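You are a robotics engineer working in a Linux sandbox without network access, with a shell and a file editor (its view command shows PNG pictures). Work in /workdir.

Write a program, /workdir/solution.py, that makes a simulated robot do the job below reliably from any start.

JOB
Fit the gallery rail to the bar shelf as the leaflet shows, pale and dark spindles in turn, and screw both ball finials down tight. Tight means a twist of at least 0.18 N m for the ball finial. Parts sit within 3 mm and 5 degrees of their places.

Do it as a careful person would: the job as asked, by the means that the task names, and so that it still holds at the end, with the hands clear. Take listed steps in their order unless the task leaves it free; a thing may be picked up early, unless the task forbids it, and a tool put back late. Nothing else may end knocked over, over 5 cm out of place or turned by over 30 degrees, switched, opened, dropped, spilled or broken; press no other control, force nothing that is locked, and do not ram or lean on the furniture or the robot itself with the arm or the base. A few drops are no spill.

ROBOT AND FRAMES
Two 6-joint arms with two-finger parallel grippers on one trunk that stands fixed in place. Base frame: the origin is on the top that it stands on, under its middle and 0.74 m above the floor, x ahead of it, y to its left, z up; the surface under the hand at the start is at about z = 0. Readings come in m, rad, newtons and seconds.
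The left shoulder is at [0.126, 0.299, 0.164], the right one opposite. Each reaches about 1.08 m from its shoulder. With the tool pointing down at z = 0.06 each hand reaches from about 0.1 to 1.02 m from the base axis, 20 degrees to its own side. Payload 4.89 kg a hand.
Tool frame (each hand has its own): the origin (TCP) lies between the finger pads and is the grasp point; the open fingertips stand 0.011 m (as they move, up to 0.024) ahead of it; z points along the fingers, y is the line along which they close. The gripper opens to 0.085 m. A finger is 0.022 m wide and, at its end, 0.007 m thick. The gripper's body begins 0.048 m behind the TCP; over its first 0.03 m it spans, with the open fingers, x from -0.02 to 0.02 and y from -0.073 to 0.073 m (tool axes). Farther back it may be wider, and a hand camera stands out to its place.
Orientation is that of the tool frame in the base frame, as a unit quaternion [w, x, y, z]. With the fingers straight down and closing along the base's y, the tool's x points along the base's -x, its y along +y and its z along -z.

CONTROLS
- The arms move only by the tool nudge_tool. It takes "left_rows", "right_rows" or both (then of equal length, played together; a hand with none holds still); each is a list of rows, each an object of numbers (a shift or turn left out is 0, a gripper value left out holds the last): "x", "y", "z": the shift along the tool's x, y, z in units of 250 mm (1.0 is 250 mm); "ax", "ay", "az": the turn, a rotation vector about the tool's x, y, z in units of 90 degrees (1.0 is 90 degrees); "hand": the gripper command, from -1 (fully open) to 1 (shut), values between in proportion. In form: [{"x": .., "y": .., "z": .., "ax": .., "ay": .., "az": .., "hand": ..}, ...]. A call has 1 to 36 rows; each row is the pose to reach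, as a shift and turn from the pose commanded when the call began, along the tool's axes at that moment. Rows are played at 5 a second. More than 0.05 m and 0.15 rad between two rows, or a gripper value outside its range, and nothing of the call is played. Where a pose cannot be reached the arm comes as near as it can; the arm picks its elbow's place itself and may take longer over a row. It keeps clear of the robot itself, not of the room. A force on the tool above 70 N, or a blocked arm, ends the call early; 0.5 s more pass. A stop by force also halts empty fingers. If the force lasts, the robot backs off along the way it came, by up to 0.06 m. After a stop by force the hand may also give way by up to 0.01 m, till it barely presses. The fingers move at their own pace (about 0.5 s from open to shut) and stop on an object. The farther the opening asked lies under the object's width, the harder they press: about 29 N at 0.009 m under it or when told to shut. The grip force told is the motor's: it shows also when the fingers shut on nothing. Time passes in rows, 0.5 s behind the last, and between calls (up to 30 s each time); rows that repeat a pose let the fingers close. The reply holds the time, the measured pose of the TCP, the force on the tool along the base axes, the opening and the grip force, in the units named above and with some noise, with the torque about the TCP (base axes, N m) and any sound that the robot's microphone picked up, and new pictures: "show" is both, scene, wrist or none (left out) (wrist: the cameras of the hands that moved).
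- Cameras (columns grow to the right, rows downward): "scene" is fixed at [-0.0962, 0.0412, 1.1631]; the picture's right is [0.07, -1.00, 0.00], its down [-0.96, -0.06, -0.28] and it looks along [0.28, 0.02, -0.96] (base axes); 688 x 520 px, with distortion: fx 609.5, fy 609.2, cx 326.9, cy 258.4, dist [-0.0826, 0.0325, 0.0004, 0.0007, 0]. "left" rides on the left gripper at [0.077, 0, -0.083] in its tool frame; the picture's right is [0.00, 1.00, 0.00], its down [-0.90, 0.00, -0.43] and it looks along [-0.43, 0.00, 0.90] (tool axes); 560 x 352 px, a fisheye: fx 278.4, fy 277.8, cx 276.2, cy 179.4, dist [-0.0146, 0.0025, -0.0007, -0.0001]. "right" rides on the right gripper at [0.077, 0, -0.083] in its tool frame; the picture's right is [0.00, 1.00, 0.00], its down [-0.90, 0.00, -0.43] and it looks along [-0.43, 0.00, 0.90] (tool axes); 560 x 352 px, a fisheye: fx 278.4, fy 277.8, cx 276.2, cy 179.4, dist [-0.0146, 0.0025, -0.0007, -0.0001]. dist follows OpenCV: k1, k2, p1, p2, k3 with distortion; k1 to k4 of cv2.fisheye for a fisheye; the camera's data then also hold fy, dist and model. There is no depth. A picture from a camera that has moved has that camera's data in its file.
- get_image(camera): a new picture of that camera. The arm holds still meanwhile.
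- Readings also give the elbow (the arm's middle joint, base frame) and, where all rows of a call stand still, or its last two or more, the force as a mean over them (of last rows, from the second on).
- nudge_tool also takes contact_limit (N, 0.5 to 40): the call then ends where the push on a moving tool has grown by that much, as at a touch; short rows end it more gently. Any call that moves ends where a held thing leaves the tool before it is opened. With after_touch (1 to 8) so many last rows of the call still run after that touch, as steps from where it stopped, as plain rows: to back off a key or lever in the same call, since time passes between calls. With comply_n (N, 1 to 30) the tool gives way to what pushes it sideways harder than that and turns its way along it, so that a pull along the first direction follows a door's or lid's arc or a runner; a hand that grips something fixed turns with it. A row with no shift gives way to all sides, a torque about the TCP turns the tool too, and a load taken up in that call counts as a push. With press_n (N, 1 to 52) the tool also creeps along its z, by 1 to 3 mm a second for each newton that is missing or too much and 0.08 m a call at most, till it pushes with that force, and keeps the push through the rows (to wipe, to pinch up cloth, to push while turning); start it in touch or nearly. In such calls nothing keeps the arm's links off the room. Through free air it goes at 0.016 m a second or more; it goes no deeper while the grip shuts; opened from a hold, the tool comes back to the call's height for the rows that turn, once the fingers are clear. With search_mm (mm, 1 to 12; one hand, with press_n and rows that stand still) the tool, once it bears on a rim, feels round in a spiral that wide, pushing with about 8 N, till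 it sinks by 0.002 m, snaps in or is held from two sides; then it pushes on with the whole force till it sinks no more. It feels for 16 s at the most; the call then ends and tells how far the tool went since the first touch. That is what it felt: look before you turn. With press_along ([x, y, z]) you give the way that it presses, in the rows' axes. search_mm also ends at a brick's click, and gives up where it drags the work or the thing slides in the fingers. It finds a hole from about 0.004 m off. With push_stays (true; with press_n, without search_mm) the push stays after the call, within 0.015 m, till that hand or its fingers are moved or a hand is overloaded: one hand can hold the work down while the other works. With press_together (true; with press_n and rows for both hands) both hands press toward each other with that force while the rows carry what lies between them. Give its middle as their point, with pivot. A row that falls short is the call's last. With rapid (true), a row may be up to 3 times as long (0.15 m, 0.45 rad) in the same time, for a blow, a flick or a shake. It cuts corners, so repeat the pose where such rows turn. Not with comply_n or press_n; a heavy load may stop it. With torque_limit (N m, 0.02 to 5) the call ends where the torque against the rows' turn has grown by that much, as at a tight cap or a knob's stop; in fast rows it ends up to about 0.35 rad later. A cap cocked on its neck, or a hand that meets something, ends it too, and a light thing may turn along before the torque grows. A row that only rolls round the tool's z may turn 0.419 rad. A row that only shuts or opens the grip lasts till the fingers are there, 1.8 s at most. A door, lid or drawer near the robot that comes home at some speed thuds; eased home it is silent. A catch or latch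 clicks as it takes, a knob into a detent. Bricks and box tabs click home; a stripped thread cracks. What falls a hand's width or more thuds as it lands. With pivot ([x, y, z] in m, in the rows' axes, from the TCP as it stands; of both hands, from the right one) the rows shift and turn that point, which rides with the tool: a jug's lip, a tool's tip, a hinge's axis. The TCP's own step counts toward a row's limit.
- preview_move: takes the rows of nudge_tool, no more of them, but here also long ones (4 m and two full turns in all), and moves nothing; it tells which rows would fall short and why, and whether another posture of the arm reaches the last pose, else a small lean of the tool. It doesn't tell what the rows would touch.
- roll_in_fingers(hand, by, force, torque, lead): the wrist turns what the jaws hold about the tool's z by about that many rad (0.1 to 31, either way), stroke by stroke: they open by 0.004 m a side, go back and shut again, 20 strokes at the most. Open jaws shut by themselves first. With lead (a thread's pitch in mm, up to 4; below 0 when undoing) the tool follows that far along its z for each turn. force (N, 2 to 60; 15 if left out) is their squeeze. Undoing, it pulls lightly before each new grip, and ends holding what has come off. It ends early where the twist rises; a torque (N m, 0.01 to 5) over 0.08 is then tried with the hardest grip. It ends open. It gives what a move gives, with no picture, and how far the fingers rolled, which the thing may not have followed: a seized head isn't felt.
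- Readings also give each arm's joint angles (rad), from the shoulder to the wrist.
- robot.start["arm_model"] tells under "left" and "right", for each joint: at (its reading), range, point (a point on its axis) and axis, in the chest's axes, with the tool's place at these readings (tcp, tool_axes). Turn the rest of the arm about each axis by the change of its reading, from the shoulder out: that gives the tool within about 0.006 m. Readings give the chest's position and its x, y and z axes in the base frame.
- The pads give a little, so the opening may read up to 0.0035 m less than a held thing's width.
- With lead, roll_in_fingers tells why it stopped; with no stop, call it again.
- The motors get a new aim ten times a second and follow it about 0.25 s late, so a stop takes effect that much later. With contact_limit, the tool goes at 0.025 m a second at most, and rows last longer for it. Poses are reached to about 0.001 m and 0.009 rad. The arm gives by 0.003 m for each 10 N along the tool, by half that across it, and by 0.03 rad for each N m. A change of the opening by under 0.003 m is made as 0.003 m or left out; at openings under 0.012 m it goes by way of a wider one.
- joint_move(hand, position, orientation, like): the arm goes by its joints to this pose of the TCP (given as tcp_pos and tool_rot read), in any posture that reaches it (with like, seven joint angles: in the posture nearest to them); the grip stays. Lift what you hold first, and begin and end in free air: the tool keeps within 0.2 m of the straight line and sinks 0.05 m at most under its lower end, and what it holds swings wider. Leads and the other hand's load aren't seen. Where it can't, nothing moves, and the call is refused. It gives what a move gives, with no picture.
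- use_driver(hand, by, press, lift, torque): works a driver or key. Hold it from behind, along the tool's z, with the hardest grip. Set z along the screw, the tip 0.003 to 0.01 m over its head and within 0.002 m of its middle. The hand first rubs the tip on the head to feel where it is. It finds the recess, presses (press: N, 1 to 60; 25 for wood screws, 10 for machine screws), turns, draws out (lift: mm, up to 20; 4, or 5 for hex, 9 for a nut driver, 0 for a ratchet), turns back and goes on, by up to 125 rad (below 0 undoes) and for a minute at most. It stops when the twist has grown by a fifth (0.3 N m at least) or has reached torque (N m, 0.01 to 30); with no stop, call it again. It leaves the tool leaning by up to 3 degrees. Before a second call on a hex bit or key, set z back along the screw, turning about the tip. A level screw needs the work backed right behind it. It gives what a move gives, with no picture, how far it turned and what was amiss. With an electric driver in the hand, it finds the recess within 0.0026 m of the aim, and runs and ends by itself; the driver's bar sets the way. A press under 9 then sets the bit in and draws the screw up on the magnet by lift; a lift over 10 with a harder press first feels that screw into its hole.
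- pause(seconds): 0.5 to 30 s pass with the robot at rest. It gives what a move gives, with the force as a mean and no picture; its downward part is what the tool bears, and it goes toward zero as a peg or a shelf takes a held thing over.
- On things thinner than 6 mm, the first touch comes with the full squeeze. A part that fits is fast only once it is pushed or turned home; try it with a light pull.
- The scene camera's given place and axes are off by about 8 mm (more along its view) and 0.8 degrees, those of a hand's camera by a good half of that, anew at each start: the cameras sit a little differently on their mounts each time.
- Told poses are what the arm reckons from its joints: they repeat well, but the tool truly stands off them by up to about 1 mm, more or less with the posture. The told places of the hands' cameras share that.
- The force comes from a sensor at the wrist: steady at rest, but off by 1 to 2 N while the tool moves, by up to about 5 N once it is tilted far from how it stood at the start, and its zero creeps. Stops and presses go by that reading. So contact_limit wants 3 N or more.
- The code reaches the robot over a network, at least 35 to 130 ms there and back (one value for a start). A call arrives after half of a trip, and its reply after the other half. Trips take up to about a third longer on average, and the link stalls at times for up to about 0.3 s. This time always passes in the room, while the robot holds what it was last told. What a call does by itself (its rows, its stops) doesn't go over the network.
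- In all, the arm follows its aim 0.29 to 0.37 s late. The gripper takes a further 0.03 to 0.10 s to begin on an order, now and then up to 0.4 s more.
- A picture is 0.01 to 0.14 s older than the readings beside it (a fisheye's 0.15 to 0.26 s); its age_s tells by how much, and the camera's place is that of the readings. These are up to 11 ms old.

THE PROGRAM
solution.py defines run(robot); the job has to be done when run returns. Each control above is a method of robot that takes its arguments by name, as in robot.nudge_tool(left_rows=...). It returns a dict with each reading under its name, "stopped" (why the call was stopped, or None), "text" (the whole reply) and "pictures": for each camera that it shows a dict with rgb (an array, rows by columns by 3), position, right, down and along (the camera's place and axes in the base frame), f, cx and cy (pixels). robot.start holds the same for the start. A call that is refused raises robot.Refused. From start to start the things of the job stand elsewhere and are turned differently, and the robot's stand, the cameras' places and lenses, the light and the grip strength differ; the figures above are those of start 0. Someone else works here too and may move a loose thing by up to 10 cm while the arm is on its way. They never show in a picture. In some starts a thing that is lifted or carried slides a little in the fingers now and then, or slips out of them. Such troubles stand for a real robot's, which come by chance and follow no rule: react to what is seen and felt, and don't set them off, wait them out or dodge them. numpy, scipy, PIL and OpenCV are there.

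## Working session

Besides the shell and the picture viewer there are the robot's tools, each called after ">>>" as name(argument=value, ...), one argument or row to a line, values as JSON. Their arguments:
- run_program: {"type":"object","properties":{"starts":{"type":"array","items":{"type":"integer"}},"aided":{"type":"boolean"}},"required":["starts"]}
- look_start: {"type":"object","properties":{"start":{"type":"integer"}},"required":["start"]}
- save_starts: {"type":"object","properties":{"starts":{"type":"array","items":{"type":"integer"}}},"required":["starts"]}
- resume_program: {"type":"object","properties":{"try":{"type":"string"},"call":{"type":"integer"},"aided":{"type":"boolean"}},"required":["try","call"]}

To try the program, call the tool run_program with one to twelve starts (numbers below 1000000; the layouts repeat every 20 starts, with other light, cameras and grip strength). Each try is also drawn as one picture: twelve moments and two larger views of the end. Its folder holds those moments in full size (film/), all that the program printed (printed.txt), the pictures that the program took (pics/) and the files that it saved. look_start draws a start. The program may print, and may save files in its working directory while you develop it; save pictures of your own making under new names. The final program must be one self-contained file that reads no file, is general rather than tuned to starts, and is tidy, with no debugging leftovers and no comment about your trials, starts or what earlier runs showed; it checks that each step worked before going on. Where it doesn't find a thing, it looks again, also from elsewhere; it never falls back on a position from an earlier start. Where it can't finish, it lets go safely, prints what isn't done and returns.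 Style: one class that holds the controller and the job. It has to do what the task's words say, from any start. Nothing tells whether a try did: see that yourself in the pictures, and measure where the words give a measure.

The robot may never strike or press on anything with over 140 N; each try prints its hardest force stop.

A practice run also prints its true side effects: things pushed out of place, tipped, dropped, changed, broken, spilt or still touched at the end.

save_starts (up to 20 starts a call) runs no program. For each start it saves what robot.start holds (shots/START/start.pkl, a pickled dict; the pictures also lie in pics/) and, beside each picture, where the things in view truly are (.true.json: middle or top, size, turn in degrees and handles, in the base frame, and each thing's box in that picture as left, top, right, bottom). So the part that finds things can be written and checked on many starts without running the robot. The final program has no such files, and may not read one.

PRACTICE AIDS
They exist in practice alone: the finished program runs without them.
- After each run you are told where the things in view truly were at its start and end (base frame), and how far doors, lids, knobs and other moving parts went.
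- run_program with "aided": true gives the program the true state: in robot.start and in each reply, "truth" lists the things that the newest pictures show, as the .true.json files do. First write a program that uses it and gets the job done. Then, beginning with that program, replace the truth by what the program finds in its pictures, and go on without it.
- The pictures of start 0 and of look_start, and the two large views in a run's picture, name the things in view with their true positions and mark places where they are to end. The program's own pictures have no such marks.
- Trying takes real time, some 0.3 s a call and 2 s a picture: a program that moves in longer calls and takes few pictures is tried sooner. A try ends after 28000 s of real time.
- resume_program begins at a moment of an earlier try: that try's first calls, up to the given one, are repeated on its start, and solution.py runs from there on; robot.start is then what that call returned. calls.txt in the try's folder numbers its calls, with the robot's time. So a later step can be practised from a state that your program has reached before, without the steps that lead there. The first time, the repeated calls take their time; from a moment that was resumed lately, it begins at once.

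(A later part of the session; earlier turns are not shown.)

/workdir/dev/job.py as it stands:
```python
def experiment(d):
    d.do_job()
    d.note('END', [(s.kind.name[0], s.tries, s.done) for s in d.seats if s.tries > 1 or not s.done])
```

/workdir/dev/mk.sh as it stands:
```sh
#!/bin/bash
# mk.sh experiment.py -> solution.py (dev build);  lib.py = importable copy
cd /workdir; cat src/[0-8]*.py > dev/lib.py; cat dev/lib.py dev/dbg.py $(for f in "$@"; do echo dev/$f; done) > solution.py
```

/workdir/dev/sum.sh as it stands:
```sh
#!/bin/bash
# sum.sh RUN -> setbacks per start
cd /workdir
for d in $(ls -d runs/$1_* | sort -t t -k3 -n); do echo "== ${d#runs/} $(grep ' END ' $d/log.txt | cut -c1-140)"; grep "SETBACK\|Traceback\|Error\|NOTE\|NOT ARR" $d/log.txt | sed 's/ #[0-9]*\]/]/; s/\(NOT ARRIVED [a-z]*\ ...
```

```bash
cd /workdir && awk 'NR>=1561' dev/final_build.py | head -c 29900
```

```text
    def way_behind(self, hand, part, shift):
        """The way in for the shut fingertips behind a part, from where they can push or rake it by this shift."""
        ahead, aside, balls = unit(shift), unit(np.cross(Z, shift)), balls_of(part)
        offsets = balls[:, :3] - part.middle
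        tools = [(frame(turn(lean) @ -Z, x), np.linalg.norm(lean)) for x in (ahead, aside, -ahead, -aside)
                 for lean in np.vstack([np.zeros(3), ring(20 * DEG, 4), ring(40 * DEG, 8)]) @ frame(Z, ahead).T]
        stops = [part_at(part.kind, part.middle + share * shift, part.axes) for share in (0.3, 0.6, 1)]
        best = None
        for side in (0, -0.005, 0.005, -0.011, 0.011, -0.018, 0.018):
            if abs(side) < np.abs(offsets @ aside).max() + 0.006 and (best is None or best.cost > POOR_WAY):
                rear = (balls[:, 3] - offsets @ ahead)[np.abs(offsets @ aside - side) < 0.02].max()
                options = []
                for (axes, lean), gap in product(tools, (0.009, 0.014)):
                    tip = part.middle - (rear + gap) * ahead + side * aside + (0.008 * lean - 0.002) * Z
                    options.append((part, hold_of(part, tip - finger_reach(0) * axes[:, 2], axes)))
                way = self.way_in(hand, options, 0.0, None)
                if way and all(self.way_in(hand, [(at, way.hold)], 0.0, part) for at in stops):
                    best = way if best is None or way.cost < best.cost else best
        return best

    def sweeps(self, part):
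        """Ways to move a part with the shut fingertips, best first. Those after which it can be taken cost less."""
        sweeps = []
        for shift in self.pushes(part):
            ways = {hand: len(sweeps) < 8 and self.way_behind(hand, part, shift) for hand in SIDE}
            if any(ways.values()):
                moved = part_at(part.kind, part.middle + shift, part.axes)
                takes = [take.cost for hand in SIDE for take in self.ways_to_take(hand, moved, (0, 55, 90, 125))]
                later = np.clip(min(takes, default=np.inf) - 2, 0, 3) + 0.12 * len(sweeps)
                sweeps += [Item(hand=hand, shift=shift, way=way, cost=way.cost + later + 0.2 * (hand != self.hand))
                           for hand, way in ways.items() if way]
        return sorted(sweeps, key=lambda sweep: sweep.cost)

    def sweep_clear(self, part, worth):
        """Moves a part toward more room, by a sweep that costs less than it is worth. Tells whether there was one."""
        for sweep in self.sweeps(part):
            hand, shift, way = sweep.hand, sweep.shift, sweep.way
            if sweep.cost < worth and self.go_to(hand, way):
                self.grip(hand, 0.0)
                self.reach_in(hand, way)
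                self.slide(hand, way.place + shift, step=0.003, contact_limit=4)
                part.middle = part.middle + (self.pose(hand)[0] - way.place) * [1, 1, 0] - 0.005 * unit(shift)
                self.slide(hand, self.pose(hand)[0] + way.back, step=0.012)
                return True
        return False

    # ------------------------------------------------------------ fitting the parts

    def held(self, hand):
        return carried(self.load[hand], *self.pose(hand))

    def bring_over(self, hand, seat):
        """Carries the held part to above its seat, and measures the shelf from there."""
        for _ in range(5):
            way = self.way_to(hand, self.load[hand], [self.seated(seat)], seat)
            if way is None:
                break
            arrived = self.go_to(hand, way)
            self.keep_hold(hand)
            if arrived:
                view = self.shoot(hand)
                if self.fit_shelf([view], self.shelf, [self.held(hand)]):
                    return view
                self.measure_shelf(hand, seat.along)
        raise Setback(f'the {seat.kind.name} could not be brought to its seat')

    def off_seat(self, hand, seat):
        """How far the held part's foot is from where it is to end."""
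        part, goal = self.held(hand), self.seated(seat)
        return part.middle - goal.middle - lowest(seat.kind, goal.axes) * (part.axes[:, 2] - Z)

    def line_up(self, hand, seat, above, aside=np.zeros(3)):
        """Holds the part square and so far above its seat, as exactly as the arm's whole millimetres allow."""
        for _ in range(3):
            part, goal = self.held(hand), self.seated(seat)
            swing, slack = np.cross(part.axes[:, 2], Z), 1.2 * DEG
            if seat.kind is RAIL:
                along = goal.axes[:, 0] * np.sign(part.axes[:, 0] @ goal.axes[:, 0])
                swing, slack = swing + np.cross(part.axes[:, 0], along) * Z, 0.3 * DEG
            swing = np.round(swing / (0.5 * DEG)) * 0.5 * DEG * (np.abs(swing).max() > slack)
            to_foot = part.middle - lowest(seat.kind, goal.axes) * part.axes[:, 2] - self.pose(hand)[0]
            shift = np.round(above * Z + aside - self.off_seat(hand, seat) + to_foot - turn(swing) @ to_foot, 3)
            if not swing.any() and not shift[:2].any() and abs(shift[2]) < 0.002:
                break
            place, axes = self.aim[hand]
            poses = self.straight(hand, place + shift, turn(swing) @ axes, 0.01)
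            self.play(hand, poses + poses[-1:])
            self.keep_hold(hand)

    def sink(self, hand, seat, left, step, limit, **options):
        """Lowers the held part till so much is left to its seat, or till it meets something. Tells what is left."""
        self.descend(hand, self.pose(hand)[0][2] - self.off_seat(hand, seat)[2] + left, step, limit, **options)
        self.keep_hold(hand)
        return self.off_seat(hand, seat)[2]

    def feel_in(self, hand, seat, force, radius):
        """Feels round for the opening with the held part pressed down. Tells what is left to its seat."""
        down = self.aim[hand][1].T @ -Z
        self.play(hand, [self.aim[hand]] * 5, press_n=force, search_mm=radius, press_along=list(map(float, down)))
        self.keep_hold(hand)
        return self.off_seat(hand, seat)[2]

    def seat_spindle(self, hand, seat):
        """Touches the shelf beside the hole, then tries the likeliest points one by one till the tenon goes in.

        A spindle swings between the pads more readily than it rocks across them, so the search is longest that way.
        """
        self.line_up(hand, seat, 0.032, 0.012 * self.shelf.axes[:, 1])
        left = self.sink(hand, seat, 0.003, 0.002, 3)
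        if left < 0.0045:
            raise Setback('the spindle did not touch the shelf')
        self.load[hand].middle += (TENON - left) * self.pose(hand)[1][2]
        if left > TENON + 0.011:
            raise Setback('the spindle has slid to the tips of the fingers')
        self.line_up(hand, seat, TENON + 0.003)
        origin, axes = self.aim[hand]
        off, span = self.off_seat(hand, seat), (-0.008, 0.0081)
        holes, hops = (level_grid(span, span, 0, step).reshape(-1, 3) for step in (0.0004, 0.001))
        across, along = holes @ axes[:, 1], holes @ np.cross(axes[:, 1], Z)
        belief = (1 + (across / 0.0012) ** 2) ** -1.5 / (1 + (along / 0.0012) ** 2)
        catches = 0.85 * soft(0.0008 - np.linalg.norm((hops + off)[:, None, :2] - holes[:, :2], axis=-1), 0.0004)
        level = TENON
        for _ in range(30):
            best = np.argmax(catches @ belief)
            belief *= 1 - catches[best]
            over, down = origin + hops[best], origin + hops[best] - np.round(off[2] - level + 0.003, 3) * Z
            places = [np.append(self.aim[hand][0][:2], origin[2]), over, over, (over + down) / 2, down, down]
            self.play(hand, [(place, axes) for place in places])
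            self.aim[hand] = (down, axes)
            # A tenon that has dipped a little is on the hole's rim.
            if 0.0007 < level - self.off_seat(hand, seat)[2] < 0.002:
                self.shift(hand, [-0.001 * Z] * 3)
            self.keep_hold(hand)
            if level - self.off_seat(hand, seat)[2] >= 0.002:
                self.aim[hand] = self.pose(hand)
                if level - self.sink(hand, seat, level - TENON - 0.002, 0.001, 5) > 0.005:
                    return
            level = self.off_seat(hand, seat)[2]
        raise Setback('the spindle did not find its hole')

    def seat_post(self, hand, seat):
        """The post may catch on the stud's tip, and again where the thread ends."""
        self.line_up(hand, seat, 0.107)
        left = self.sink(hand, seat, 0.062, 0.003, 4)
        for radius in (4, 2, 7, 2):
            if left > 0.066:
                self.feel_in(hand, seat, 10, radius if left > 0.079 else 2)
                left = self.sink(hand, seat, 0.062, 0.002, 6)
        for _ in range(3):
            if 0.003 < left < 0.066:
                left = self.sink(hand, seat, -0.001, 0.004, 10, comply_n=2)
        if left > 0.03:
            raise Setback('the post did not go over its stud')

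    def seat_finial(self, hand, seat):
        """Sets the finial on the stud's tip, where it sinks till its thread meets the stud's."""
        self.line_up(hand, seat, 0.028)
        left = self.sink(hand, seat, 0.002, 0.002, 3)
        for radius in (3, 6):
            if left > 0.008:
                before, left = left, self.feel_in(hand, seat, 8, radius)
                if before - left > 0.003:
                    return
        if not 0.003 < left < 0.0095:
            raise Setback('the finial did not go onto its stud')

    def measure_held_rail(self, hand, view):
        """Measures how the rail sits in the fingers by the holes that the camera sees."""
        rail, rim = self.held(hand), np.tile(ring(1, 16), (9, 1))
        holes = np.repeat(np.arange(-4, 5) * PITCH, 16)[:, None] * X + RAIL.half[2] * Z

        def moved(p):
            return part_at(RAIL, rail.middle + rail.axes @ p[:3], rail.axes @ turn(np.append(0, p[3:5])))

        def outline(p, view, wider=0.0):
            part, radius = moved(p), HOLE_RADIUS + p[5] + wider
            return view, part.middle + (holes + radius * rim) @ part.axes.T, rim @ part.axes.T, 1.0

        def contrast(p):
            (inner, _), (outer, seen) = (patches(view, outline(p, view, wider)[1]) for wider in (-0.001, 0.0015))
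            return np.sum(seen * np.clip((outer - inner)[:, 0] / (outer[:, 0] + 10), -0.2, 0.3))

        guesses = [np.array([along, 0, up, pitch * DEG, 0, 0]) for along, up, pitch in
                   product(np.arange(-0.012, 0.0121, 0.0015), (-0.005, -0.0025, 0, 0.002), np.arange(-9, 9.1, 1.5))]
        spread = np.array([0.01, 0.001, 0.003, 0.1, 0.02, 0.0004])
        p, share = fit_outline([view], outline, spread, (5, 3, 2, 2), darker_inside, max(guesses, key=contrast))
        if share < 0.35:
            raise Setback('the rail could not be measured in the fingers')
        self.load[hand] = hold_of(moved(p), view.place, view.tool)

    def seat_rail(self, hand, seat, view):
        """The rail goes over the studs first, and then over the seven tenons at once."""
        self.measure_held_rail(hand, view)
        for _ in range(4):
            self.line_up(hand, seat, 0.04)
            left = self.sink(hand, seat, -0.001, 0.002, 5)
            for _ in range(3):
                if left > 0.003:
                    left = self.feel_in(hand, seat, 10, 2)
                    self.measure_held_rail(hand, self.shoot(hand))
                    left = self.off_seat(hand, seat)[2]
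            if left < 0.003:
                return
            self.rise(hand, 0.04 - left)
            view = self.shoot(hand)
            self.fit_shelf([view], self.shelf, [self.held(hand)])
            self.measure_held_rail(hand, view)
        raise Setback('the rail did not go over the spindles')

    def tighten(self, seat):
        """Takes the ball from straight above and turns it down its thread till it is tight."""
        ball = self.seated(seat)
        ball.middle += max(seat.proud, 0) * Z
        options = list(product(spins_of(ball), [pinched(ball, 0.0, FINIAL.grips[0])]))
        ways = {hand: self.way_in(hand, options, FINIAL.width + 0.016, seat) for hand in SIDE}
        hand = min(SIDE, key=lambda hand: ways[hand].cost + 0.3 * (hand != self.hand) if ways[hand] else np.inf)
        way = ways[hand]
        if not way or not self.go_to(hand, way, way.opening):
            raise Setback('no hand got to the finial')
        if not self.fit_shelf([self.shoot(hand)], self.shelf):
            self.measure_shelf(hand, seat.along)
            raise Setback('the shelf has been moved')
        self.shift(hand, [np.round(self.seated(seat).middle - self.pose(hand)[0], 3) * [1, 1, 0]] * 2)
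        if self.descend(hand, way.place[2], 0.005, 5) > 0.003:
            raise Setback('the fingers did not get round the finial')
        stops, twist = 0, TIGHT
        for _ in range(10):
            stopped = 'torque asked for' in self.roll(hand, 2 if twist == TIGHT and not stops else 0.5, twist)
            beyond = way.place[2] - seat.proud - self.pose(hand)[0][2]
            # Fingers that roll on after a stop, or beyond the thread's end, slip on the ball: their grip is weak.
            if not stopped and (stops or beyond > 0.0035):
                twist = JUST_TIGHT
            stops = stops + 1 if stopped else 0
            if stops == 2 or beyond > 0.0065:
                break
        self.rise(hand, 0.05)
        self.check_seats(hand, seat)
        if stops < 2 or seat.proud > 0.0025:
            raise Setback('the finial did not come down tight')
        seat.done = seat.filled

    def roll(self, hand, turns, twist):
        """Turns the finial on by so many turns at the most. Returns why it stopped."""
        stopped = self.call('roll_in_fingers', hand=hand, by=2 * np.pi * turns, lead=1.0, torque=twist)['stopped']
        self.aim[hand] = self.pose(hand)
        return stopped or ''

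    # ------------------------------------------------------------ the job

    def size_up(self, part, seat=None):
        """Measures a loose part from close by. Returns it as it lies, and its next move or None."""
        move = self.next_move(SIDE, part, seat)
        hand = move.hand if move else 'left' if part.middle[1] < 0.05 else 'right'
        part = self.inspect(hand, part)
        move = self.next_move([hand], part, seat)
        return part, move if is_good(move) else self.next_move(SIDE, part, seat)

    def move_on(self, seat):
        """Makes one move with a part toward its seat."""
        def rank(part):
            distance = np.linalg.norm(part.middle - self.seated(seat).middle)
            return part is not self.set_aside, -round(part.axes[2, 2], 1), distance

        part, move = self.size_up(min(self.find(seat.kind), key=rank), seat)
        if not is_good(move):
            # Room is made in two ways, by turns: what stands in the way is put aside, or the part is swept clear.
            other = seat.tries % 2 and self.in_the_way(part, seat)
            if other:
                part, move = self.size_up(other)
            elif self.sweep_clear(part, move.take.cost + 0.5 if move else np.inf):
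                return
        if move is None:
            raise Setback(f'no way was found to take the {part.kind.name}')
        hand = move.hand
        self.pick(hand, part, move.take)
        if move.seat is None:
            if not self.set_down(hand, [move.goal]):
                raise Setback(f'the {part.kind.name} could not be set down')
            self.set_aside = self.loose[-1]
            return
        view = self.bring_over(hand, seat)
        if seat.kind is RAIL:
            self.seat_rail(hand, seat, view)
        else:
            {POST: self.seat_post, FINIAL: self.seat_finial}.get(seat.kind, self.seat_spindle)(hand, seat)
        self.let_go(hand, 0.05)
        seat.filled = True
        self.check_seats(hand, seat)
        if not seat.filled:
            self.look_near(hand, self.seated(seat).middle)

    def get_clear(self, hand):
        """Raises the hand as far as the arm has room, and sets down what it still holds."""
        if self.load[hand] and not self.holds(hand):
            self.let_go(hand, 0.0)
        place, axes = self.pose(hand)
        rises = np.linspace(np.clip(0.22 - place[2], 0, 0.12), 0, 7)
        postures, reached = self.postures(hand, place + rises[:, None] * Z, np.array([axes] * 7))
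        self.rise(hand, rises[np.argmax(np.minimum(self.clearance(hand, postures, moving=True), 0) + reached)])
        if self.holds(hand):
            self.put_aside(hand)
        self.load[hand] = None

    def recover(self, seat):
        """After a setback: gets the hand clear and empty, and looks where a part that slipped has got to."""
        hand, count = self.hand, len(self.loose)
        part = self.load[hand] and self.held(hand)
        self.get_clear(hand)
        if part and len(self.loose) == count:
            self.check_seats(hand, seat)
            if not seat.filled:
                self.look_near(hand, part.middle)

    @staticmethod
    def persist(step, *arguments):
        """Takes a step, up to three times if it meets with setbacks."""
        for _ in range(2):
            with suppress(*TROUBLES):
                return step(*arguments)
        return step(*arguments)

    def get_ready(self):
        """Calibrates both cameras, and finds the shelf, the leaflet and the parts."""
        self.persist(self.raise_arms)
        self.persist(self.get_to_know_shelf, 'left')
        self.persist(self.find_leaflet, 'left')
        self.persist(self.survey, *STRETCHES[0])
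        self.persist(self.get_to_know_shelf, 'right')
        views = self.persist(self.survey, *STRETCHES[1])
        spindles = [part for part in self.loose if part.kind in (PALE, DARK)]
        if spindles and (self.missing(PALE) or self.missing(DARK) or any(tilt_of(part.axes) for part in spindles)):
            self.persist(self.look_near, 'right', np.mean([part.middle for part in spindles], 0), views)
        self.unseen, self.stretch = [], 2
        # The right end comes first: a finial on the left one is in the way of the left arm's shoulder.
        for seat in self.seats:
            seat.along *= np.sign(self.shelf.axes[1, 0])

    def work(self):
        """Takes the first step that is not done, again and again, till all are done or one has had its tries."""
        trouble = None
        while seat := next((seat for seat in self.seats if not seat.done), None):
            seat.tries += 1
            if seat.tries > 20:
                raise Setback(trouble or f'the {seat.kind.name} did not stay in its seat')
            try:
                if trouble:
                    self.recover(seat)
                trouble = None
                if not seat.filled:
                    self.move_on(seat)
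                elif not seat.done:
                    self.tighten(seat)
            except TROUBLES as setback:
                trouble = str(setback)

    def withdraw(self):
        """Leaves both hands empty and out of the way. What cannot be put aside is let down where it is."""
        try:
            self.get_clear(self.hand)
            self.park(self.hand)
        except TROUBLES as setback:
            print(f'The hand stays over the bench: {setback}.')
            if self.holds(self.hand):
                self.descend(self.hand, 0.02, 0.005, 4)
                self.let_go(self.hand, 0.12)

    def do_job(self):
        try:
            self.get_ready()
            self.work()
        except TROUBLES as setback:
            left = ', '.join(seat.kind.name for seat in self.seats if not seat.done)
            print(f'Stopped: {setback}. Not done: {left}.')
        self.withdraw()


def run(robot):
    GalleryRailFitter(robot).do_job()
```

```bash
cd /workdir && dev/sum.sh 037 150; grep -n "meet the robot" runs/037_start511/allcalls.txt | cut -c1-700 | head -4
```

```text
== 037_start511 [618 1951 #155] END [('p', 2, True), ('p', 2, True), ('d', 3, True), ('e', 3, True), ('b', 2, np.True_), ('b', 4, np.True_)]
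  109 SETBACK the right arm was stopped on its way: stopped in row 6 (right hand): the held thing left the tool; the commanded pose is now the measured  
  201 SETBACK the spindle did not find its hole x2
  304 SETBACK the right arm was stopped on its way: stopped in row 14 (right hand): the held thing left the tool; the commanded pose is now the measured 
  446 NOTE right hand out of reach, approached as far as the arm can: row 11 (row 11: the arm would meet the robot's body x2
  447 SETBACK the fingers stopped 4 mm short of the end post 
  458 SETBACK the fingers stopped 5 mm short of the end post 
== 037_start602 [463 1543 #125] END [('e', 2, True), ('b', 2, np.True_), ('b', 6, np.True_)]
  392 SETBACK the fingers stopped 6 mm short of the ball finial 
446:446 1182.9 nudge_tool right 11 {'contact_limit': 5} [ 206.3 -278.7   68.7] [ 0.2 -0.4  0.6] [7. 0. 1.] 0.0408 [  2.9 -47.2 158.4 111.2  90.1 167.7] None ["right hand out of reach, approached as far as the arm can: row 11 (row 11: the arm would meet the robot's body"]
457:457 1215.9 nudge_tool right 11 {'contact_limit': 5} [ 206.6 -278.8   69.7] [-0.5 -0.1  0. ] [  3. -10.   2.] 0.0404 [   2.5  -47.9  158.5  110.7   89.8 -162.2] None ["right hand out of reach, approached as far as the arm can: row 11 (row 11: the arm would meet the robot's body"]
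```

```bash
cd /workdir && dev/mk.sh job.py && python -c "import ast;ast.parse(open('solution.py').read())" && cp -r src dev/src_038
```

```text
(no output)
```

>>> run_program(
  starts=[505,507,536,600,601,604,609,612,614,617,503,519],
  aided=true,
)

```text
start 505: the program ran to its end; ended at 1615 s after 479 calls; force stops 0; side effects: none; picture: runs/038_start505/film.png
truly, at the start (base frame, m): bar shelf middle [0.188, 0.096, 0.06], turned -92.0 degrees; pale spindle middle [0.208, 0.503, 0.053], turned -95.0 degrees; dark spindle middle [0.268, 0.498, 0.053], turned -95.0 degrees; pale spindle middle [0.204, 0.453, 0.053], turned -95.0 degrees; dark spindle middle [0.263, 0.448, 0.053], turned -95.0 degrees; pale spindle middle [0.199, 0.403, 0.053], turned -95.0 degrees; dark spindle middle [0.259, 0.398, 0.053], turned -95.0 degrees; pale spindle middle [0.195, 0.353, 0.053], turned -95.0 degrees; end post middle [0.307, -0.118, 0.011], turned -24.0 degrees; end post middle [0.245, -0.322, 0.013], turned -169.0 degrees; hand rail middle [0.371, 0.475, 0.021], turned 79.0 degrees; ball finial middle [0.166, -0.168, 0.022], turned -67.0 degrees; ball finial middle [0.152, -0.288, 0.015], turned -114.0 degrees; gallery rail leaflet middle [0.508, -0.274, 0.133], turned -93.0 degrees; rail rest middle [0.348, 0.388, 0.007], turned -91.0 degrees; spindle block middle [0.231, 0.425, 0.011], turned -95.0 degrees
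truly, at the end (base frame, m): bar shelf middle [0.185, 0.097, 0.06], turned -92.0 degrees; pale spindle middle [0.136, 0.225, 0.066], turned -81.0 degrees; dark spindle middle [0.134, 0.183, 0.066], turned 55.0 degrees; pale spindle middle [0.132, 0.141, 0.066], turned -20.0 degrees; dark spindle middle [0.13, 0.099, 0.066], turned 39.0 degrees; pale spindle middle [0.128, 0.057, 0.066], turned -36.0 degrees; dark spindle middle [0.126, 0.015, 0.066], turned 25.0 degrees; pale spindle middle [0.125, -0.027, 0.066], turned -21.0 degrees; end post middle [0.123, -0.069, 0.064], turned 171.0 degrees; end post middle [0.137, 0.267, 0.064], turned -150.0 degrees; hand rail middle [0.13, 0.099, 0.101], turned -92.0 degrees; ball finial middle [0.123, -0.069, 0.125], turned -121.0 degrees; ball finial middle [0.138, 0.267, 0.125], turned -152.0 degrees

start 507: the program ran to its end; ended at 1758 s after 557 calls; force stops 0; side effects: none; picture: runs/038_start507/film.png
truly, at the start (base frame, m): bar shelf middle [0.165, 0.094, 0.06], turned 95.0 degrees; pale spindle middle [0.209, 0.503, 0.053], turned -93.0 degrees; dark spindle middle [0.269, 0.5, 0.053], turned -93.0 degrees; pale spindle middle [0.206, 0.453, 0.053], turned -93.0 degrees; dark spindle middle [0.266, 0.45, 0.053], turned -93.0 degrees; pale spindle middle [0.204, 0.403, 0.053], turned -93.0 degrees; dark spindle middle [0.264, 0.4, 0.053], turned -93.0 degrees; pale spindle middle [0.201, 0.353, 0.053], turned -93.0 degrees; end post middle [0.318, -0.155, 0.011], turned -92.0 degrees; end post middle [0.256, -0.219, 0.039], turned 54.0 degrees; hand rail middle [0.394, 0.392, 0.012], turned -88.0 degrees; ball finial middle [0.175, -0.191, 0.022], turned -47.0 degrees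; ball finial middle [0.145, -0.284, 0.013], turned 85.0 degrees; rail rest middle [0.344, 0.322, 0.007], turned -92.0 degrees; gallery rail leaflet middle [0.508, -0.276, 0.133], turned -93.0 degrees; spindle block middle [0.235, 0.426, 0.011], turned -93.0 degrees
truly, at the end (base frame, m): bar shelf middle [0.165, 0.093, 0.06], turned 95.0 degrees; pale spindle middle [0.209, 0.223, 0.066], turned -78.0 degrees; dark spindle middle [0.212, 0.182, 0.066], turned -137.0 degrees; pale spindle middle [0.216, 0.139, 0.066], turned -18.0 degrees; dark spindle middle [0.219, 0.098, 0.066], turned -123.0 degrees; pale spindle middle [0.223, 0.056, 0.066], turned -18.0 degrees; dark spindle middle [0.226, 0.014, 0.066], turned 117.0 degrees; pale spindle middle [0.23, -0.028, 0.066], turned 102.0 degrees; end post middle [0.205, 0.265, 0.064], turned -58.0 degrees; end post middle [0.233, -0.07, 0.064], turned 112.0 degrees; hand rail middle [0.219, 0.097, 0.101], turned -85.0 degrees; ball finial middle [0.233, -0.07, 0.125], turned 119.0 degrees; ball finial middle [0.206, 0.265, 0.125], turned 163.0 degrees

start 536: the program ran to its end; ended at 1624 s after 470 calls; force stops 0; side effects: none; picture: runs/038_start536/film.png
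truly, at the start (base frame, m): bar shelf middle [0.212, 0.057, 0.06], turned -104.0 degrees; pale spindle middle [0.206, 0.499, 0.053], turned -93.0 degrees; dark spindle middle [0.266, 0.497, 0.053], turned -93.0 degrees; pale spindle middle [0.204, 0.45, 0.053], turned -93.0 degrees; dark spindle middle [0.264, 0.447, 0.053], turned -93.0 degrees; pale spindle middle [0.202, 0.4, 0.053], turned -93.0 degrees; dark spindle middle [0.262, 0.397, 0.053], turned -93.0 degrees; pale spindle middle [0.199, 0.35, 0.053], turned -93.0 degrees; end post middle [0.221, -0.207, 0.039], turned -173.0 degrees; end post middle [0.185, -0.299, 0.03], turned -111.0 degrees; hand rail middle [0.379, 0.363, 0.017], turned 84.0 degrees; ball finial middle [0.197, -0.157, 0.022], turned -27.0 degrees; ball finial middle [0.088, -0.212, 0.013], turned -23.0 degrees; rail rest middle [0.356, 0.374, 0.007], turned -84.0 degrees; spindle block middle [0.233, 0.423, 0.011], turned -93.0 degrees; net curtain middle [0.541, 0.679, 0.67], its own corners [[0.422, 0.69, 0.17], [0.641, 0.685, 0.163], [0.663, 0.681, 1.163], [0.44, 0.678, 1.17]], 1% lying open
truly, at the end (base frame, m): bar shelf middle [0.211, 0.054, 0.06], turned -104.0 degrees; pale spindle middle [0.188, 0.19, 0.066], turned -93.0 degrees; dark spindle middle [0.178, 0.148, 0.066], turned -107.0 degrees; pale spindle middle [0.168, 0.108, 0.066], turned -17.0 degrees; dark spindle middle [0.157, 0.067, 0.066], turned 43.0 degrees; pale spindle middle [0.148, 0.026, 0.066], turned -3.0 degrees; dark spindle middle [0.137, -0.015, 0.066], turned 87.0 degrees; pale spindle middle [0.127, -0.055, 0.066], turned -3.0 degrees; end post middle [0.117, -0.095, 0.064], turned 106.0 degrees; end post middle [0.199, 0.23, 0.064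], turned 88.0 degrees; hand rail middle [0.157, 0.067, 0.101], turned 76.0 degrees; ball finial middle [0.199, 0.23, 0.125], turned 130.0 degrees; ball finial middle [0.117, -0.096, 0.125], turned -116.0 degrees

start 600: the program ran to its end; ended at 1916 s after 563 calls; force stops 0; side effects: none; picture: runs/038_start600/film.png
truly, at the start (base frame, m): bar shelf middle [0.251, 0.053, 0.06], turned -94.0 degrees; pale spindle middle [0.19, 0.49, 0.053], turned -90.0 degrees; dark spindle middle [0.25, 0.49, 0.053], turned -90.0 degrees; pale spindle middle [0.19, 0.44, 0.053], turned -90.0 degrees; dark spindle middle [0.25, 0.44, 0.053], turned -90.0 degrees; pale spindle middle [0.19, 0.39, 0.053], turned -90.0 degrees; dark spindle middle [0.25, 0.39, 0.053], turned -90.0 degrees; pale spindle middle [0.19, 0.34, 0.053], turned -90.0 degrees; end post middle [0.212, -0.265, 0.039], turned 110.0 degrees; end post middle [0.248, -0.212, 0.039], turned -115.0 degrees; hand rail middle [0.387, 0.366, 0.017], turned -100.0 degrees; ball finial middle [0.18, -0.155, 0.022], turned 64.0 degrees; ball finial middle [0.139, -0.274, 0.017], turned -156.0 degrees; rail rest middle [0.348, 0.372, 0.007], turned -82.0 degrees; spindle block middle [0.22, 0.415, 0.011], turned -90.0 degrees; gallery rail leaflet middle [0.507, -0.291, 0.133], turned -87.0 degrees
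truly, at the end (base frame, m): bar shelf middle [0.249, 0.049, 0.06], turned -95.0 degrees; pale spindle middle [0.197, 0.095, 0.066], turned -16.0 degrees; dark spindle middle [0.201, 0.137, 0.066], turned 59.0 degrees; pale spindle middle [0.205, 0.179, 0.066], turned 55.0 degrees; dark spindle middle [0.194, 0.054, 0.066], turned 44.0 degrees; pale spindle middle [0.19, 0.012, 0.066], turned -31.0 degrees; dark spindle middle [0.187, -0.03, 0.066], turned 89.0 degrees; pale spindle middle [0.183, -0.072, 0.066], turned 44.0 degrees; end post middle [0.208, 0.221, 0.064], turned -152.0 degrees; end post middle [0.18, -0.114, 0.064], turned -56.0 degrees; hand rail middle [0.194, 0.054, 0.101], turned -95.0 degrees; ball finial middle [0.208, 0.221, 0.125], turned -169.0 degrees; ball finial middle [0.18, -0.114, 0.125], turned 177.0 degrees

start 601: the program ran to its end; ended at 1457 s after 420 calls; force stops 0; side effects: none; picture: runs/038_start601/film.png
truly, at the start (base frame, m): bar shelf middle [0.221, 0.035, 0.06], turned -91.0 degrees; pale spindle middle [0.24, 0.44, 0.053], turned -90.0 degrees; dark spindle middle [0.3, 0.44, 0.053], turned -90.0 degrees; pale spindle middle [0.24, 0.39, 0.053], turned -90.0 degrees; dark spindle middle [0.3, 0.39, 0.053], turned -90.0 degrees; pale spindle middle [0.24, 0.34, 0.053], turned -90.0 degrees; dark spindle middle [0.3, 0.34, 0.053], turned -90.0 degrees; pale spindle middle [0.24, 0.29, 0.053], turned -90.0 degrees; end post middle [0.326, -0.253, 0.039], turned 171.0 degrees; end post middle [0.223, -0.191, 0.039], turned -77.0 degrees; hand rail middle [0.426, 0.419, 0.015], turned 81.0 degrees; ball finial middle [0.276, -0.198, 0.022], turned -133.0 degrees; ball finial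 middle [0.266, -0.366, 0.013], turned -108.0 degrees; rail rest middle [0.394, 0.368, 0.007], turned -88.0 degrees; gallery rail leaflet middle [0.566, -0.35, 0.133], turned -89.0 degrees; spindle block middle [0.27, 0.365, 0.011], turned -90.0 degrees
truly, at the end (base frame, m): bar shelf middle [0.22, 0.036, 0.06], turned -91.0 degrees; dark spindle middle [0.167, 0.122, 0.066], turned -90.0 degrees; pale spindle middle [0.166, 0.08, 0.066], turned -12.0 degrees; dark spindle middle [0.165, 0.038, 0.066], turned -75.0 degrees; pale spindle middle [0.164, -0.004, 0.066], turned -30.0 degrees; dark spindle middle [0.163, -0.046, 0.066], turned 135.0 degrees; pale spindle middle [0.161, -0.088, 0.066], turned 16.0 degrees; end post middle [0.169, 0.206, 0.064], turned -127.0 degrees; end post middle [0.161, -0.13, 0.064], turned -43.0 degrees; hand rail middle [0.165, 0.037, 0.101], turned -91.0 degrees; ball finial middle [0.16, -0.13, 0.125], turned -54.0 degrees; ball finial middle [0.169, 0.206, 0.125], turned -134.0 degrees

start 604: the program ran to its end; ended at 1681 s after 471 calls; force stops 0; side effects: none; picture: runs/038_start604/film.png
truly, at the start (base frame, m): bar shelf middle [0.168, 0.087, 0.06], turned -97.0 degrees; pale spindle middle [0.189, 0.492, 0.053], turned -88.0 degrees; dark spindle middle [0.249, 0.494, 0.053], turned -88.0 degrees; pale spindle middle [0.191, 0.442, 0.053], turned -88.0 degrees; dark spindle middle [0.251, 0.444, 0.053], turned -88.0 degrees; pale spindle middle [0.193, 0.392, 0.053], turned -88.0 degrees; dark spindle middle [0.253, 0.394, 0.053], turned -88.0 degrees; pale spindle middle [0.195, 0.342, 0.053], turned -88.0 degrees; end post middle [0.29, -0.29, 0.03], turned -153.0 degrees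; end post middle [0.256, -0.19, 0.039], turned 26.0 degrees; hand rail middle [0.325, 0.378, 0.012], turned -88.0 degrees; ball finial middle [0.176, -0.211, 0.022], turned -95.0 degrees; ball finial middle [0.129, -0.237, 0.013], turned 161.0 degrees; gallery rail leaflet middle [0.505, -0.295, 0.133], turned -90.0 degrees; rail rest middle [0.369, 0.383, 0.007], turned -88.0 degrees; spindle block middle [0.222, 0.418, 0.011], turned -88.0 degrees
truly, at the end (base frame, m): bar shelf middle [0.167, 0.088, 0.06], turned -97.0 degrees; pale spindle middle [0.128, 0.22, 0.066], turned -103.0 degrees; dark spindle middle [0.123, 0.178, 0.066], turned 61.0 degrees; pale spindle middle [0.118, 0.136, 0.066], turned -29.0 degrees; dark spindle middle [0.112, 0.095, 0.066], turned 17.0 degrees; pale spindle middle [0.107, 0.053, 0.066], turned -43.0 degrees; dark spindle middle [0.102, 0.011, 0.066], turned 2.0 degrees; pale spindle middle [0.097, -0.03, 0.066], turned -13.0 degrees; end post middle [0.134, 0.261, 0.064], turned 74.0 degrees; end post middle [0.092, -0.072, 0.064], turned 97.0 degrees; hand rail middle [0.113, 0.095, 0.101], turned 83.0 degrees; ball finial middle [0.091, -0.072, 0.125], turned -113.0 degrees; ball finial middle [0.134, 0.261, 0.125], turned -105.0 degrees

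start 609: the program ran to its end; ended at 1399 s after 407 calls; force stops 0; side effects: none; picture: runs/038_start609/film.png
truly, at the start (base frame, m): bar shelf middle [0.205, 0.094, 0.06], turned -88.0 degrees; dark spindle middle [0.25, 0.44, 0.053], turned -90.0 degrees; dark spindle middle [0.25, 0.39, 0.053], turned -90.0 degrees; pale spindle middle [0.19, 0.34, 0.053], turned -90.0 degrees; end post middle [0.27, -0.18, 0.039], turned 9.0 degrees; end post middle [0.259, -0.267, 0.039], turned -94.0 degrees; hand rail middle [0.381, 0.412, 0.021], turned -86.0 degrees; ball finial middle [0.171, -0.155, 0.022], turned 130.0 degrees; ball finial middle [0.293, -0.143, 0.017], turned -11.0 degrees; gallery rail leaflet middle [0.503, -0.275, 0.133], turned -92.0 degrees; rail rest middle [0.381, 0.412, 0.007], turned -86.0 degrees; peg board middle [0.215, -0.209, 0.012], turned -86.0 degrees
truly, at the end (base frame, m): bar shelf middle [0.203, 0.096, 0.06], turned -88.0 degrees; pale spindle middle [0.144, 0.22, 0.066], turned -90.0 degrees; dark spindle middle [0.145, 0.178, 0.066], turned 59.0 degrees; pale spindle middle [0.146, 0.136, 0.066], turned -30.0 degrees; dark spindle middle [0.148, 0.094, 0.066], turned -120.0 degrees; pale spindle middle [0.149, 0.052, 0.066], turned -15.0 degrees; dark spindle middle [0.15, 0.01, 0.066], turned 75.0 degrees; pale spindle middle [0.151, -0.032, 0.066], turned 30.0 degrees; end post middle [0.153, -0.074, 0.064], turned -58.0 degrees; end post middle [0.143, 0.262, 0.064], turned -67.0 degrees; hand rail middle [0.148, 0.094, 0.101], turned -88.0 degrees; ball finial middle [0.143, 0.262, 0.125], turned -65.0 degrees; ball finial middle [0.153, -0.074, 0.125], turned 9.0 degrees

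start 612: the program ran to its end; ended at 1534 s after 462 calls; force stops 0; side effects: none; picture: runs/038_start612/film.png
truly, at the start (base frame, m): bar shelf middle [0.208, 0.044, 0.06], turned -89.0 degrees; pale spindle middle [0.249, 0.462, 0.053], turned -90.0 degrees; dark spindle middle [0.309, 0.462, 0.053], turned -90.0 degrees; pale spindle middle [0.249, 0.412, 0.053], turned -90.0 degrees; dark spindle middle [0.309, 0.412, 0.053], turned -90.0 degrees; pale spindle middle [0.249, 0.362, 0.053], turned -90.0 degrees; dark spindle middle [0.309, 0.362, 0.053], turned -90.0 degrees; pale spindle middle [0.249, 0.312, 0.053], turned -90.0 degrees; end post middle [0.214, -0.246, 0.039], turned 21.0 degrees; end post middle [0.342, -0.24, 0.03], turned 159.0 degrees; hand rail middle [0.432, 0.436, 0.021], turned -103.0 degrees; ball finial middle [0.184, -0.192, 0.013], turned 171.0 degrees; ball finial middle [0.214, -0.341, 0.015], turned -131.0 degrees; gallery rail leaflet middle [0.561, -0.247, 0.133], turned -92.0 degrees; street window outer sliding window middle [0.318, 0.761, 0.655], slid to 0.0 (shut 0.0, open 0.55); net curtain middle [0.591, 0.629, 0.67], its own corners [[0.472, 0.639, 0.17], [0.691, 0.637, 0.164], [0.713, 0.631, 1.163], [0.49, 0.628, 1.17]], 1% lying open
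truly, at the end (base frame, m): bar shelf middle [0.206, 0.041, 0.06], turned -89.0 degrees; pale spindle middle [0.149, 0.166, 0.066], turned -120.0 degrees; dark spindle middle [0.149, 0.124, 0.066], turned -75.0 degrees; pale spindle middle [0.15, 0.082, 0.066], turned -1.0 degrees; dark spindle middle [0.151, 0.04, 0.066], turned -60.0 degrees; pale spindle middle [0.151, -0.002, 0.066], turned -45.0 degrees; dark spindle middle [0.151, -0.044, 0.066], turned 120.0 degrees; pale spindle middle [0.152, -0.085, 0.066], turned 120.0 degrees; end post middle [0.153, -0.128, 0.064], turned 48.0 degrees; end post middle [0.149, 0.208, 0.064], turned 24.0 degrees; hand rail middle [0.151, 0.04, 0.101], turned 91.0 degrees; ball finial middle [0.153, -0.128, 0.125], turned 10.0 degrees; ball finial middle [0.149, 0.208, 0.125], turned -66.0 degrees
truly, parts that move: street window outer sliding window slides from 0 (shut) to 550 (open) mm: 0 at the start, 0 to 0 on the way, 0 at the end

start 614: the program ran to its end; ended at 1539 s after 472 calls; force stops 0; side effects: none; picture: runs/038_start614/film.png
truly, at the start (base frame, m): bar shelf middle [0.197, 0.098, 0.06], turned -96.0 degrees; pale spindle middle [0.193, 0.499, 0.053], turned -88.0 degrees; dark spindle middle [0.253, 0.501, 0.053], turned -88.0 degrees; pale spindle middle [0.195, 0.449, 0.053], turned -88.0 degrees; dark spindle middle [0.255, 0.451, 0.053], turned -88.0 degrees; pale spindle middle [0.197, 0.399, 0.053], turned -88.0 degrees; dark spindle middle [0.257, 0.401, 0.053], turned -88.0 degrees; pale spindle middle [0.199, 0.349, 0.053], turned -88.0 degrees; end post middle [0.148, -0.158, 0.03], turned -64.0 degrees; end post middle [0.118, -0.247, 0.011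], turned 84.0 degrees; hand rail middle [0.366, 0.362, 0.021], turned -98.0 degrees; ball finial middle [0.19, -0.175, 0.026], turned -90.0 degrees; ball finial middle [0.312, -0.171, 0.013], turned 94.0 degrees; spindle block middle [0.226, 0.425, 0.011], turned -88.0 degrees; rail rest middle [0.366, 0.362, 0.007], turned -98.0 degrees; gallery rail leaflet middle [0.509, -0.296, 0.133], turned -88.0 degrees
truly, at the end (base frame, m): bar shelf middle [0.195, 0.099, 0.06], turned -96.0 degrees; pale spindle middle [0.136, 0.063, 0.066], turned 2.0 degrees; dark spindle middle [0.131, 0.021, 0.066], turned 17.0 degrees; pale spindle middle [0.127, -0.02, 0.066], turned -13.0 degrees; end post middle [0.122, -0.062, 0.064], turned -82.0 degrees; hand rail middle [0.14, 0.104, 0.101], turned -96.0 degrees; ball finial middle [0.123, -0.062, 0.125], turned -99.0 degrees; ball finial middle [0.158, 0.272, 0.125], turned -160.0 degrees

start 617: the program ran to its end; ended at 910 s after 359 calls; force stops 0; side effects: none; picture: runs/038_start617/film.png
truly, at the start (base frame, m): bar shelf middle [0.225, 0.047, 0.06], turned -89.0 degrees; pale spindle middle [0.24, 0.44, 0.053], turned -90.0 degrees; dark spindle middle [0.3, 0.44, 0.053], turned -90.0 degrees; pale spindle middle [0.24, 0.39, 0.053], turned -90.0 degrees; dark spindle middle [0.3, 0.39, 0.053], turned -90.0 degrees; pale spindle middle [0.24, 0.34, 0.053], turned -90.0 degrees; dark spindle middle [0.3, 0.34, 0.053], turned -90.0 degrees; pale spindle middle [0.24, 0.29, 0.053], turned -90.0 degrees; end post middle [0.327, -0.193, 0.039], turned 103.0 degrees; end post middle [0.367, -0.275, 0.011], turned -90.0 degrees; hand rail middle [0.435, 0.338, 0.02], turned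 -109.0 degrees; ball finial middle [0.24, -0.164, 0.016], turned 90.0 degrees; ball finial middle [0.274, -0.367, 0.013], turned -119.0 degrees; gallery rail leaflet middle [0.548, -0.309, 0.133], turned -88.0 degrees; rail rest middle [0.416, 0.319, 0.007], turned -95.0 degrees; net curtain middle [0.591, 0.629, 0.67], its own corners [[0.472, 0.64, 0.17], [0.691, 0.635, 0.163], [0.713, 0.631, 1.163], [0.49, 0.628, 1.17]], 1% lying open
truly, at the end (base frame, m): bar shelf middle [0.224, 0.047, 0.06], turned -89.0 degrees; dark spindle middle [0.169, 0.046, 0.066], turned -75.0 degrees; pale spindle middle [0.17, 0.005, 0.066], turned -15.0 degrees; dark spindle middle [0.171, -0.037, 0.066], turned 136.0 degrees; pale spindle middle [0.171, -0.08, 0.066], turned 15.0 degrees; end post middle [0.172, -0.122, 0.064], turned -140.0 degrees; end post middle [0.166, 0.214, 0.064], turned -106.0 degrees; hand rail middle [0.17, 0.047, 0.101], turned -89.0 degrees; ball finial middle [0.24, -0.164, 0.016], turned 90.0 degrees; ball finial middle [0.274, -0.367, 0.013], turned -119.0 degrees; peg board middle [0.27, -0.26, 0.012], turned -90.0 degrees; spindle block middle [0.27, 0.365, 0.011], turned -90.0 degrees; rail rest middle [0.416, 0.319, 0.007], turned -95.0 degrees
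Stopped: there is no room to set down the hand rail. Not done: hand rail, ball finial, ball finial.
The hand stays over the bench: there is no room to set down the hand rail.

start 503: the program ran to its end; ended at 1698 s after 506 calls; force stops 0; side effects: none; picture: runs/038_start503/film.png
truly, at the start (base frame, m): bar shelf middle [0.211, 0.082, 0.06], turned -94.0 degrees; pale spindle middle [0.19, 0.49, 0.053], turned -90.0 degrees; dark spindle middle [0.25, 0.49, 0.053], turned -90.0 degrees; pale spindle middle [0.19, 0.44, 0.053], turned -90.0 degrees; dark spindle middle [0.25, 0.44, 0.053], turned -90.0 degrees; pale spindle middle [0.19, 0.39, 0.053], turned -90.0 degrees; dark spindle middle [0.25, 0.39, 0.053], turned -90.0 degrees; pale spindle middle [0.19, 0.34, 0.053], turned -90.0 degrees; end post middle [0.23, -0.258, 0.039], turned 47.0 degrees; end post middle [0.228, -0.126, 0.036], turned 63.0 degrees; hand rail middle [0.371, 0.391, 0.021], turned -96.0 degrees; ball finial middle [0.17, -0.266, 0.022], turned -159.0 degrees; ball finial middle [0.279, -0.319, 0.013], turned -88.0 degrees; rail rest middle [0.371, 0.391, 0.007], turned -96.0 degrees; spindle block middle [0.22, 0.415, 0.011], turned -90.0 degrees; gallery rail leaflet middle [0.509, -0.282, 0.133], turned -91.0 degrees
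truly, at the end (base frame, m): bar shelf middle [0.209, 0.087, 0.06], turned -95.0 degrees; pale spindle middle [0.165, 0.218, 0.066], turned -106.0 degrees; dark spindle middle [0.154, 0.092, 0.066], turned -136.0 degrees; pale spindle middle [0.157, 0.134, 0.066], turned -15.0 degrees; dark spindle middle [0.161, 0.176, 0.066], turned -55.0 degrees; pale spindle middle [0.15, 0.05, 0.066], turned -15.0 degrees; dark spindle middle [0.146, 0.008, 0.066], turned 89.0 degrees; pale spindle middle [0.143, -0.033, 0.066], turned 30.0 degrees; end post middle [0.139, -0.076, 0.064], turned -37.0 degrees; end post middle [0.169, 0.26, 0.064], turned 33.0 degrees; hand rail middle [0.154, 0.092, 0.101], turned -95.0 degrees; ball finial middle [0.139, -0.075, 0.125], turned 109.0 degrees; ball finial middle [0.169, 0.26, 0.125], turned 70.0 degrees

start 519: the program ran to its end; ended at 1490 s after 444 calls; force stops 0; side effects: none; picture: runs/038_start519/film.png
truly, at the start (base frame, m): bar shelf middle [0.185, 0.036, 0.06], turned -90.0 degrees; pale spindle middle [0.196, 0.462, 0.053], turned -89.0 degrees; dark spindle middle [0.256, 0.463, 0.053], turned -89.0 degrees; pale spindle middle [0.197, 0.412, 0.053], turned -89.0 degrees; dark spindle middle [0.257, 0.413, 0.053], turned -89.0 degrees; pale spindle middle [0.199, 0.362, 0.053], turned -89.0 degrees; dark spindle middle [0.259, 0.363, 0.053], turned -89.0 degrees; pale spindle middle [0.2, 0.312, 0.053], turned -89.0 degrees; end post middle [0.254, -0.197, 0.039], turned 145.0 degrees; end post middle [0.319, -0.277, 0.011], turned -90.0 degrees; hand rail middle [0.372, 0.361, 0.021], turned -89.0 degrees; ball finial middle [0.17, -0.205, 0.022], turned 91.0 degrees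; ball finial middle [0.19, -0.31, 0.022], turned -46.0 degrees; gallery rail leaflet middle [0.495, -0.347, 0.133], turned -91.0 degrees; rail rest middle [0.372, 0.361, 0.007], turned -89.0 degrees; spindle block middle [0.228, 0.387, 0.011], turned -89.0 degrees
truly, at the end (base frame, m): bar shelf middle [0.185, 0.037, 0.06], turned -90.0 degrees; pale spindle middle [0.13, 0.162, 0.066], turned -89.0 degrees; dark spindle middle [0.13, 0.121, 0.066], turned -133.0 degrees; pale spindle middle [0.13, 0.078, 0.066], turned 1.0 degrees; dark spindle middle [0.13, 0.037, 0.066], turned 77.0 degrees; pale spindle middle [0.13, -0.005, 0.066], turned -44.0 degrees; dark spindle middle [0.13, -0.047, 0.066], turned -178.0 degrees; pale spindle middle [0.13, -0.089, 0.066], turned -29.0 degrees; end post middle [0.13, -0.132, 0.064], turned 176.0 degrees; end post middle [0.13, 0.205, 0.064], turned -90.0 degrees; hand rail middle [0.13, 0.037, 0.101], turned -90.0 degrees; ball finial middle [0.13, -0.131, 0.125], turned -104.0 degrees; ball finial middle [0.13, 0.205, 0.125], turned 104.0 degrees
```

```bash
cd /workdir; grep -c leant runs/038*/allcalls.txt; dev/sum.sh 038 130
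```

```text
runs/038_start503/allcalls.txt:0
runs/038_start505/allcalls.txt:0
runs/038_start507/allcalls.txt:0
runs/038_start519/allcalls.txt:0
runs/038_start536/allcalls.txt:0
runs/038_start600/allcalls.txt:0
runs/038_start601/allcalls.txt:0
runs/038_start604/allcalls.txt:0
runs/038_start609/allcalls.txt:0
runs/038_start612/allcalls.txt:0
runs/038_start614/allcalls.txt:0
runs/038_start617/allcalls.txt:0
== 038_start503 [506 1698 #128] END [('d', 2, True), ('e', 3, True), ('b', 3, np.True_), ('b', 3, np.True_)]
  225 SETBACK the spindle did not find its hole 
  326 SETBACK the fingers stopped 17 mm short of the end post 
== 038_start505 [479 1614 #128] END [('e', 2, True), ('e', 2, True), ('b', 3, np.True_), ('b', 4, np.True_)]
== 038_start507 [557 1758 #138] END [('d', 3, True), ('e', 2, True), ('h', 2, True), ('b', 3, np.True_), ('b', 3, np.True_)]
  257 SETBACK the spindle did not find its hole 
  276 NOTE heard: thud 
  276 SETBACK the right arm was stopped on its way: stopped in row 19 (right hand): the held thing left the tool; the commanded pose 
  499 NOTE left hand out of reach, approached as far as the arm can: row 33 (row 33: the arm would meet the robot's body; 
  500 NOTE left hand out of reach, approached as far as the arm can: row 1 (row 1: the arm would meet the robot's body; s 
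  500 NOT ARRIVED left 
== 038_start519 [444 1490 #121] END [('e', 2, True), ('b', 3, np.True_), ('b', 3, np.True_)]
  73 NOTE right hand out of reach, approached as far as the arm can: row 22 (row 22: the arm would meet the robot's body 
  73 NOT ARRIVED right 
== 038_start536 [470 1624 #131] END [('b', 5, np.True_), ('b', 3, np.True_)]
== 038_start600 [563 1916 #154] END [('p', 3, True), ('p', 2, True), ('e', 2, True), ('b', 2, np.True_), ('b', 5, np.True_)]
  113 NOTE right hand out of reach, approached as far as the arm can: row 11 (row 11: the arm would meet the robot's body 
  114 SETBACK the fingers stopped 7 mm short of the pale spindle 
  329 SETBACK the part slipped from the fingers 
  527 SETBACK the ball finial was not where it had been 
== 038_start601 [420 1457 #116] END [('b', 3, np.True_), ('b', 3, np.True_)]
== 038_start604 [471 1681 #126] END [('h', 2, True), ('b', 3, np.True_), ('b', 4, np.True_)]
== 038_start609 [407 1399 #111] END [('b', 2, np.True_), ('b', 3, np.True_)]
== 038_start612 [462 1534 #124] END [('b', 4, np.True_), ('b', 4, np.True_)]
== 038_start614 [472 1539 #134] END [('e', 2, True), ('b', 2, np.True_), ('b', 5, np.True_)]
  393 SETBACK the part slipped from the fingers 
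  420 SETBACK the fingers stopped 5 mm short of the ball finial 
== 038_start617 [359 910 #94] END [('e', 2, True), ('h', 21, False), ('b', 0, False), ('b', 0, False)]
  336 SETBACK the rail could not be measured in the fingers 
  337 SETBACK there is no room to set down the hand rail x19
```

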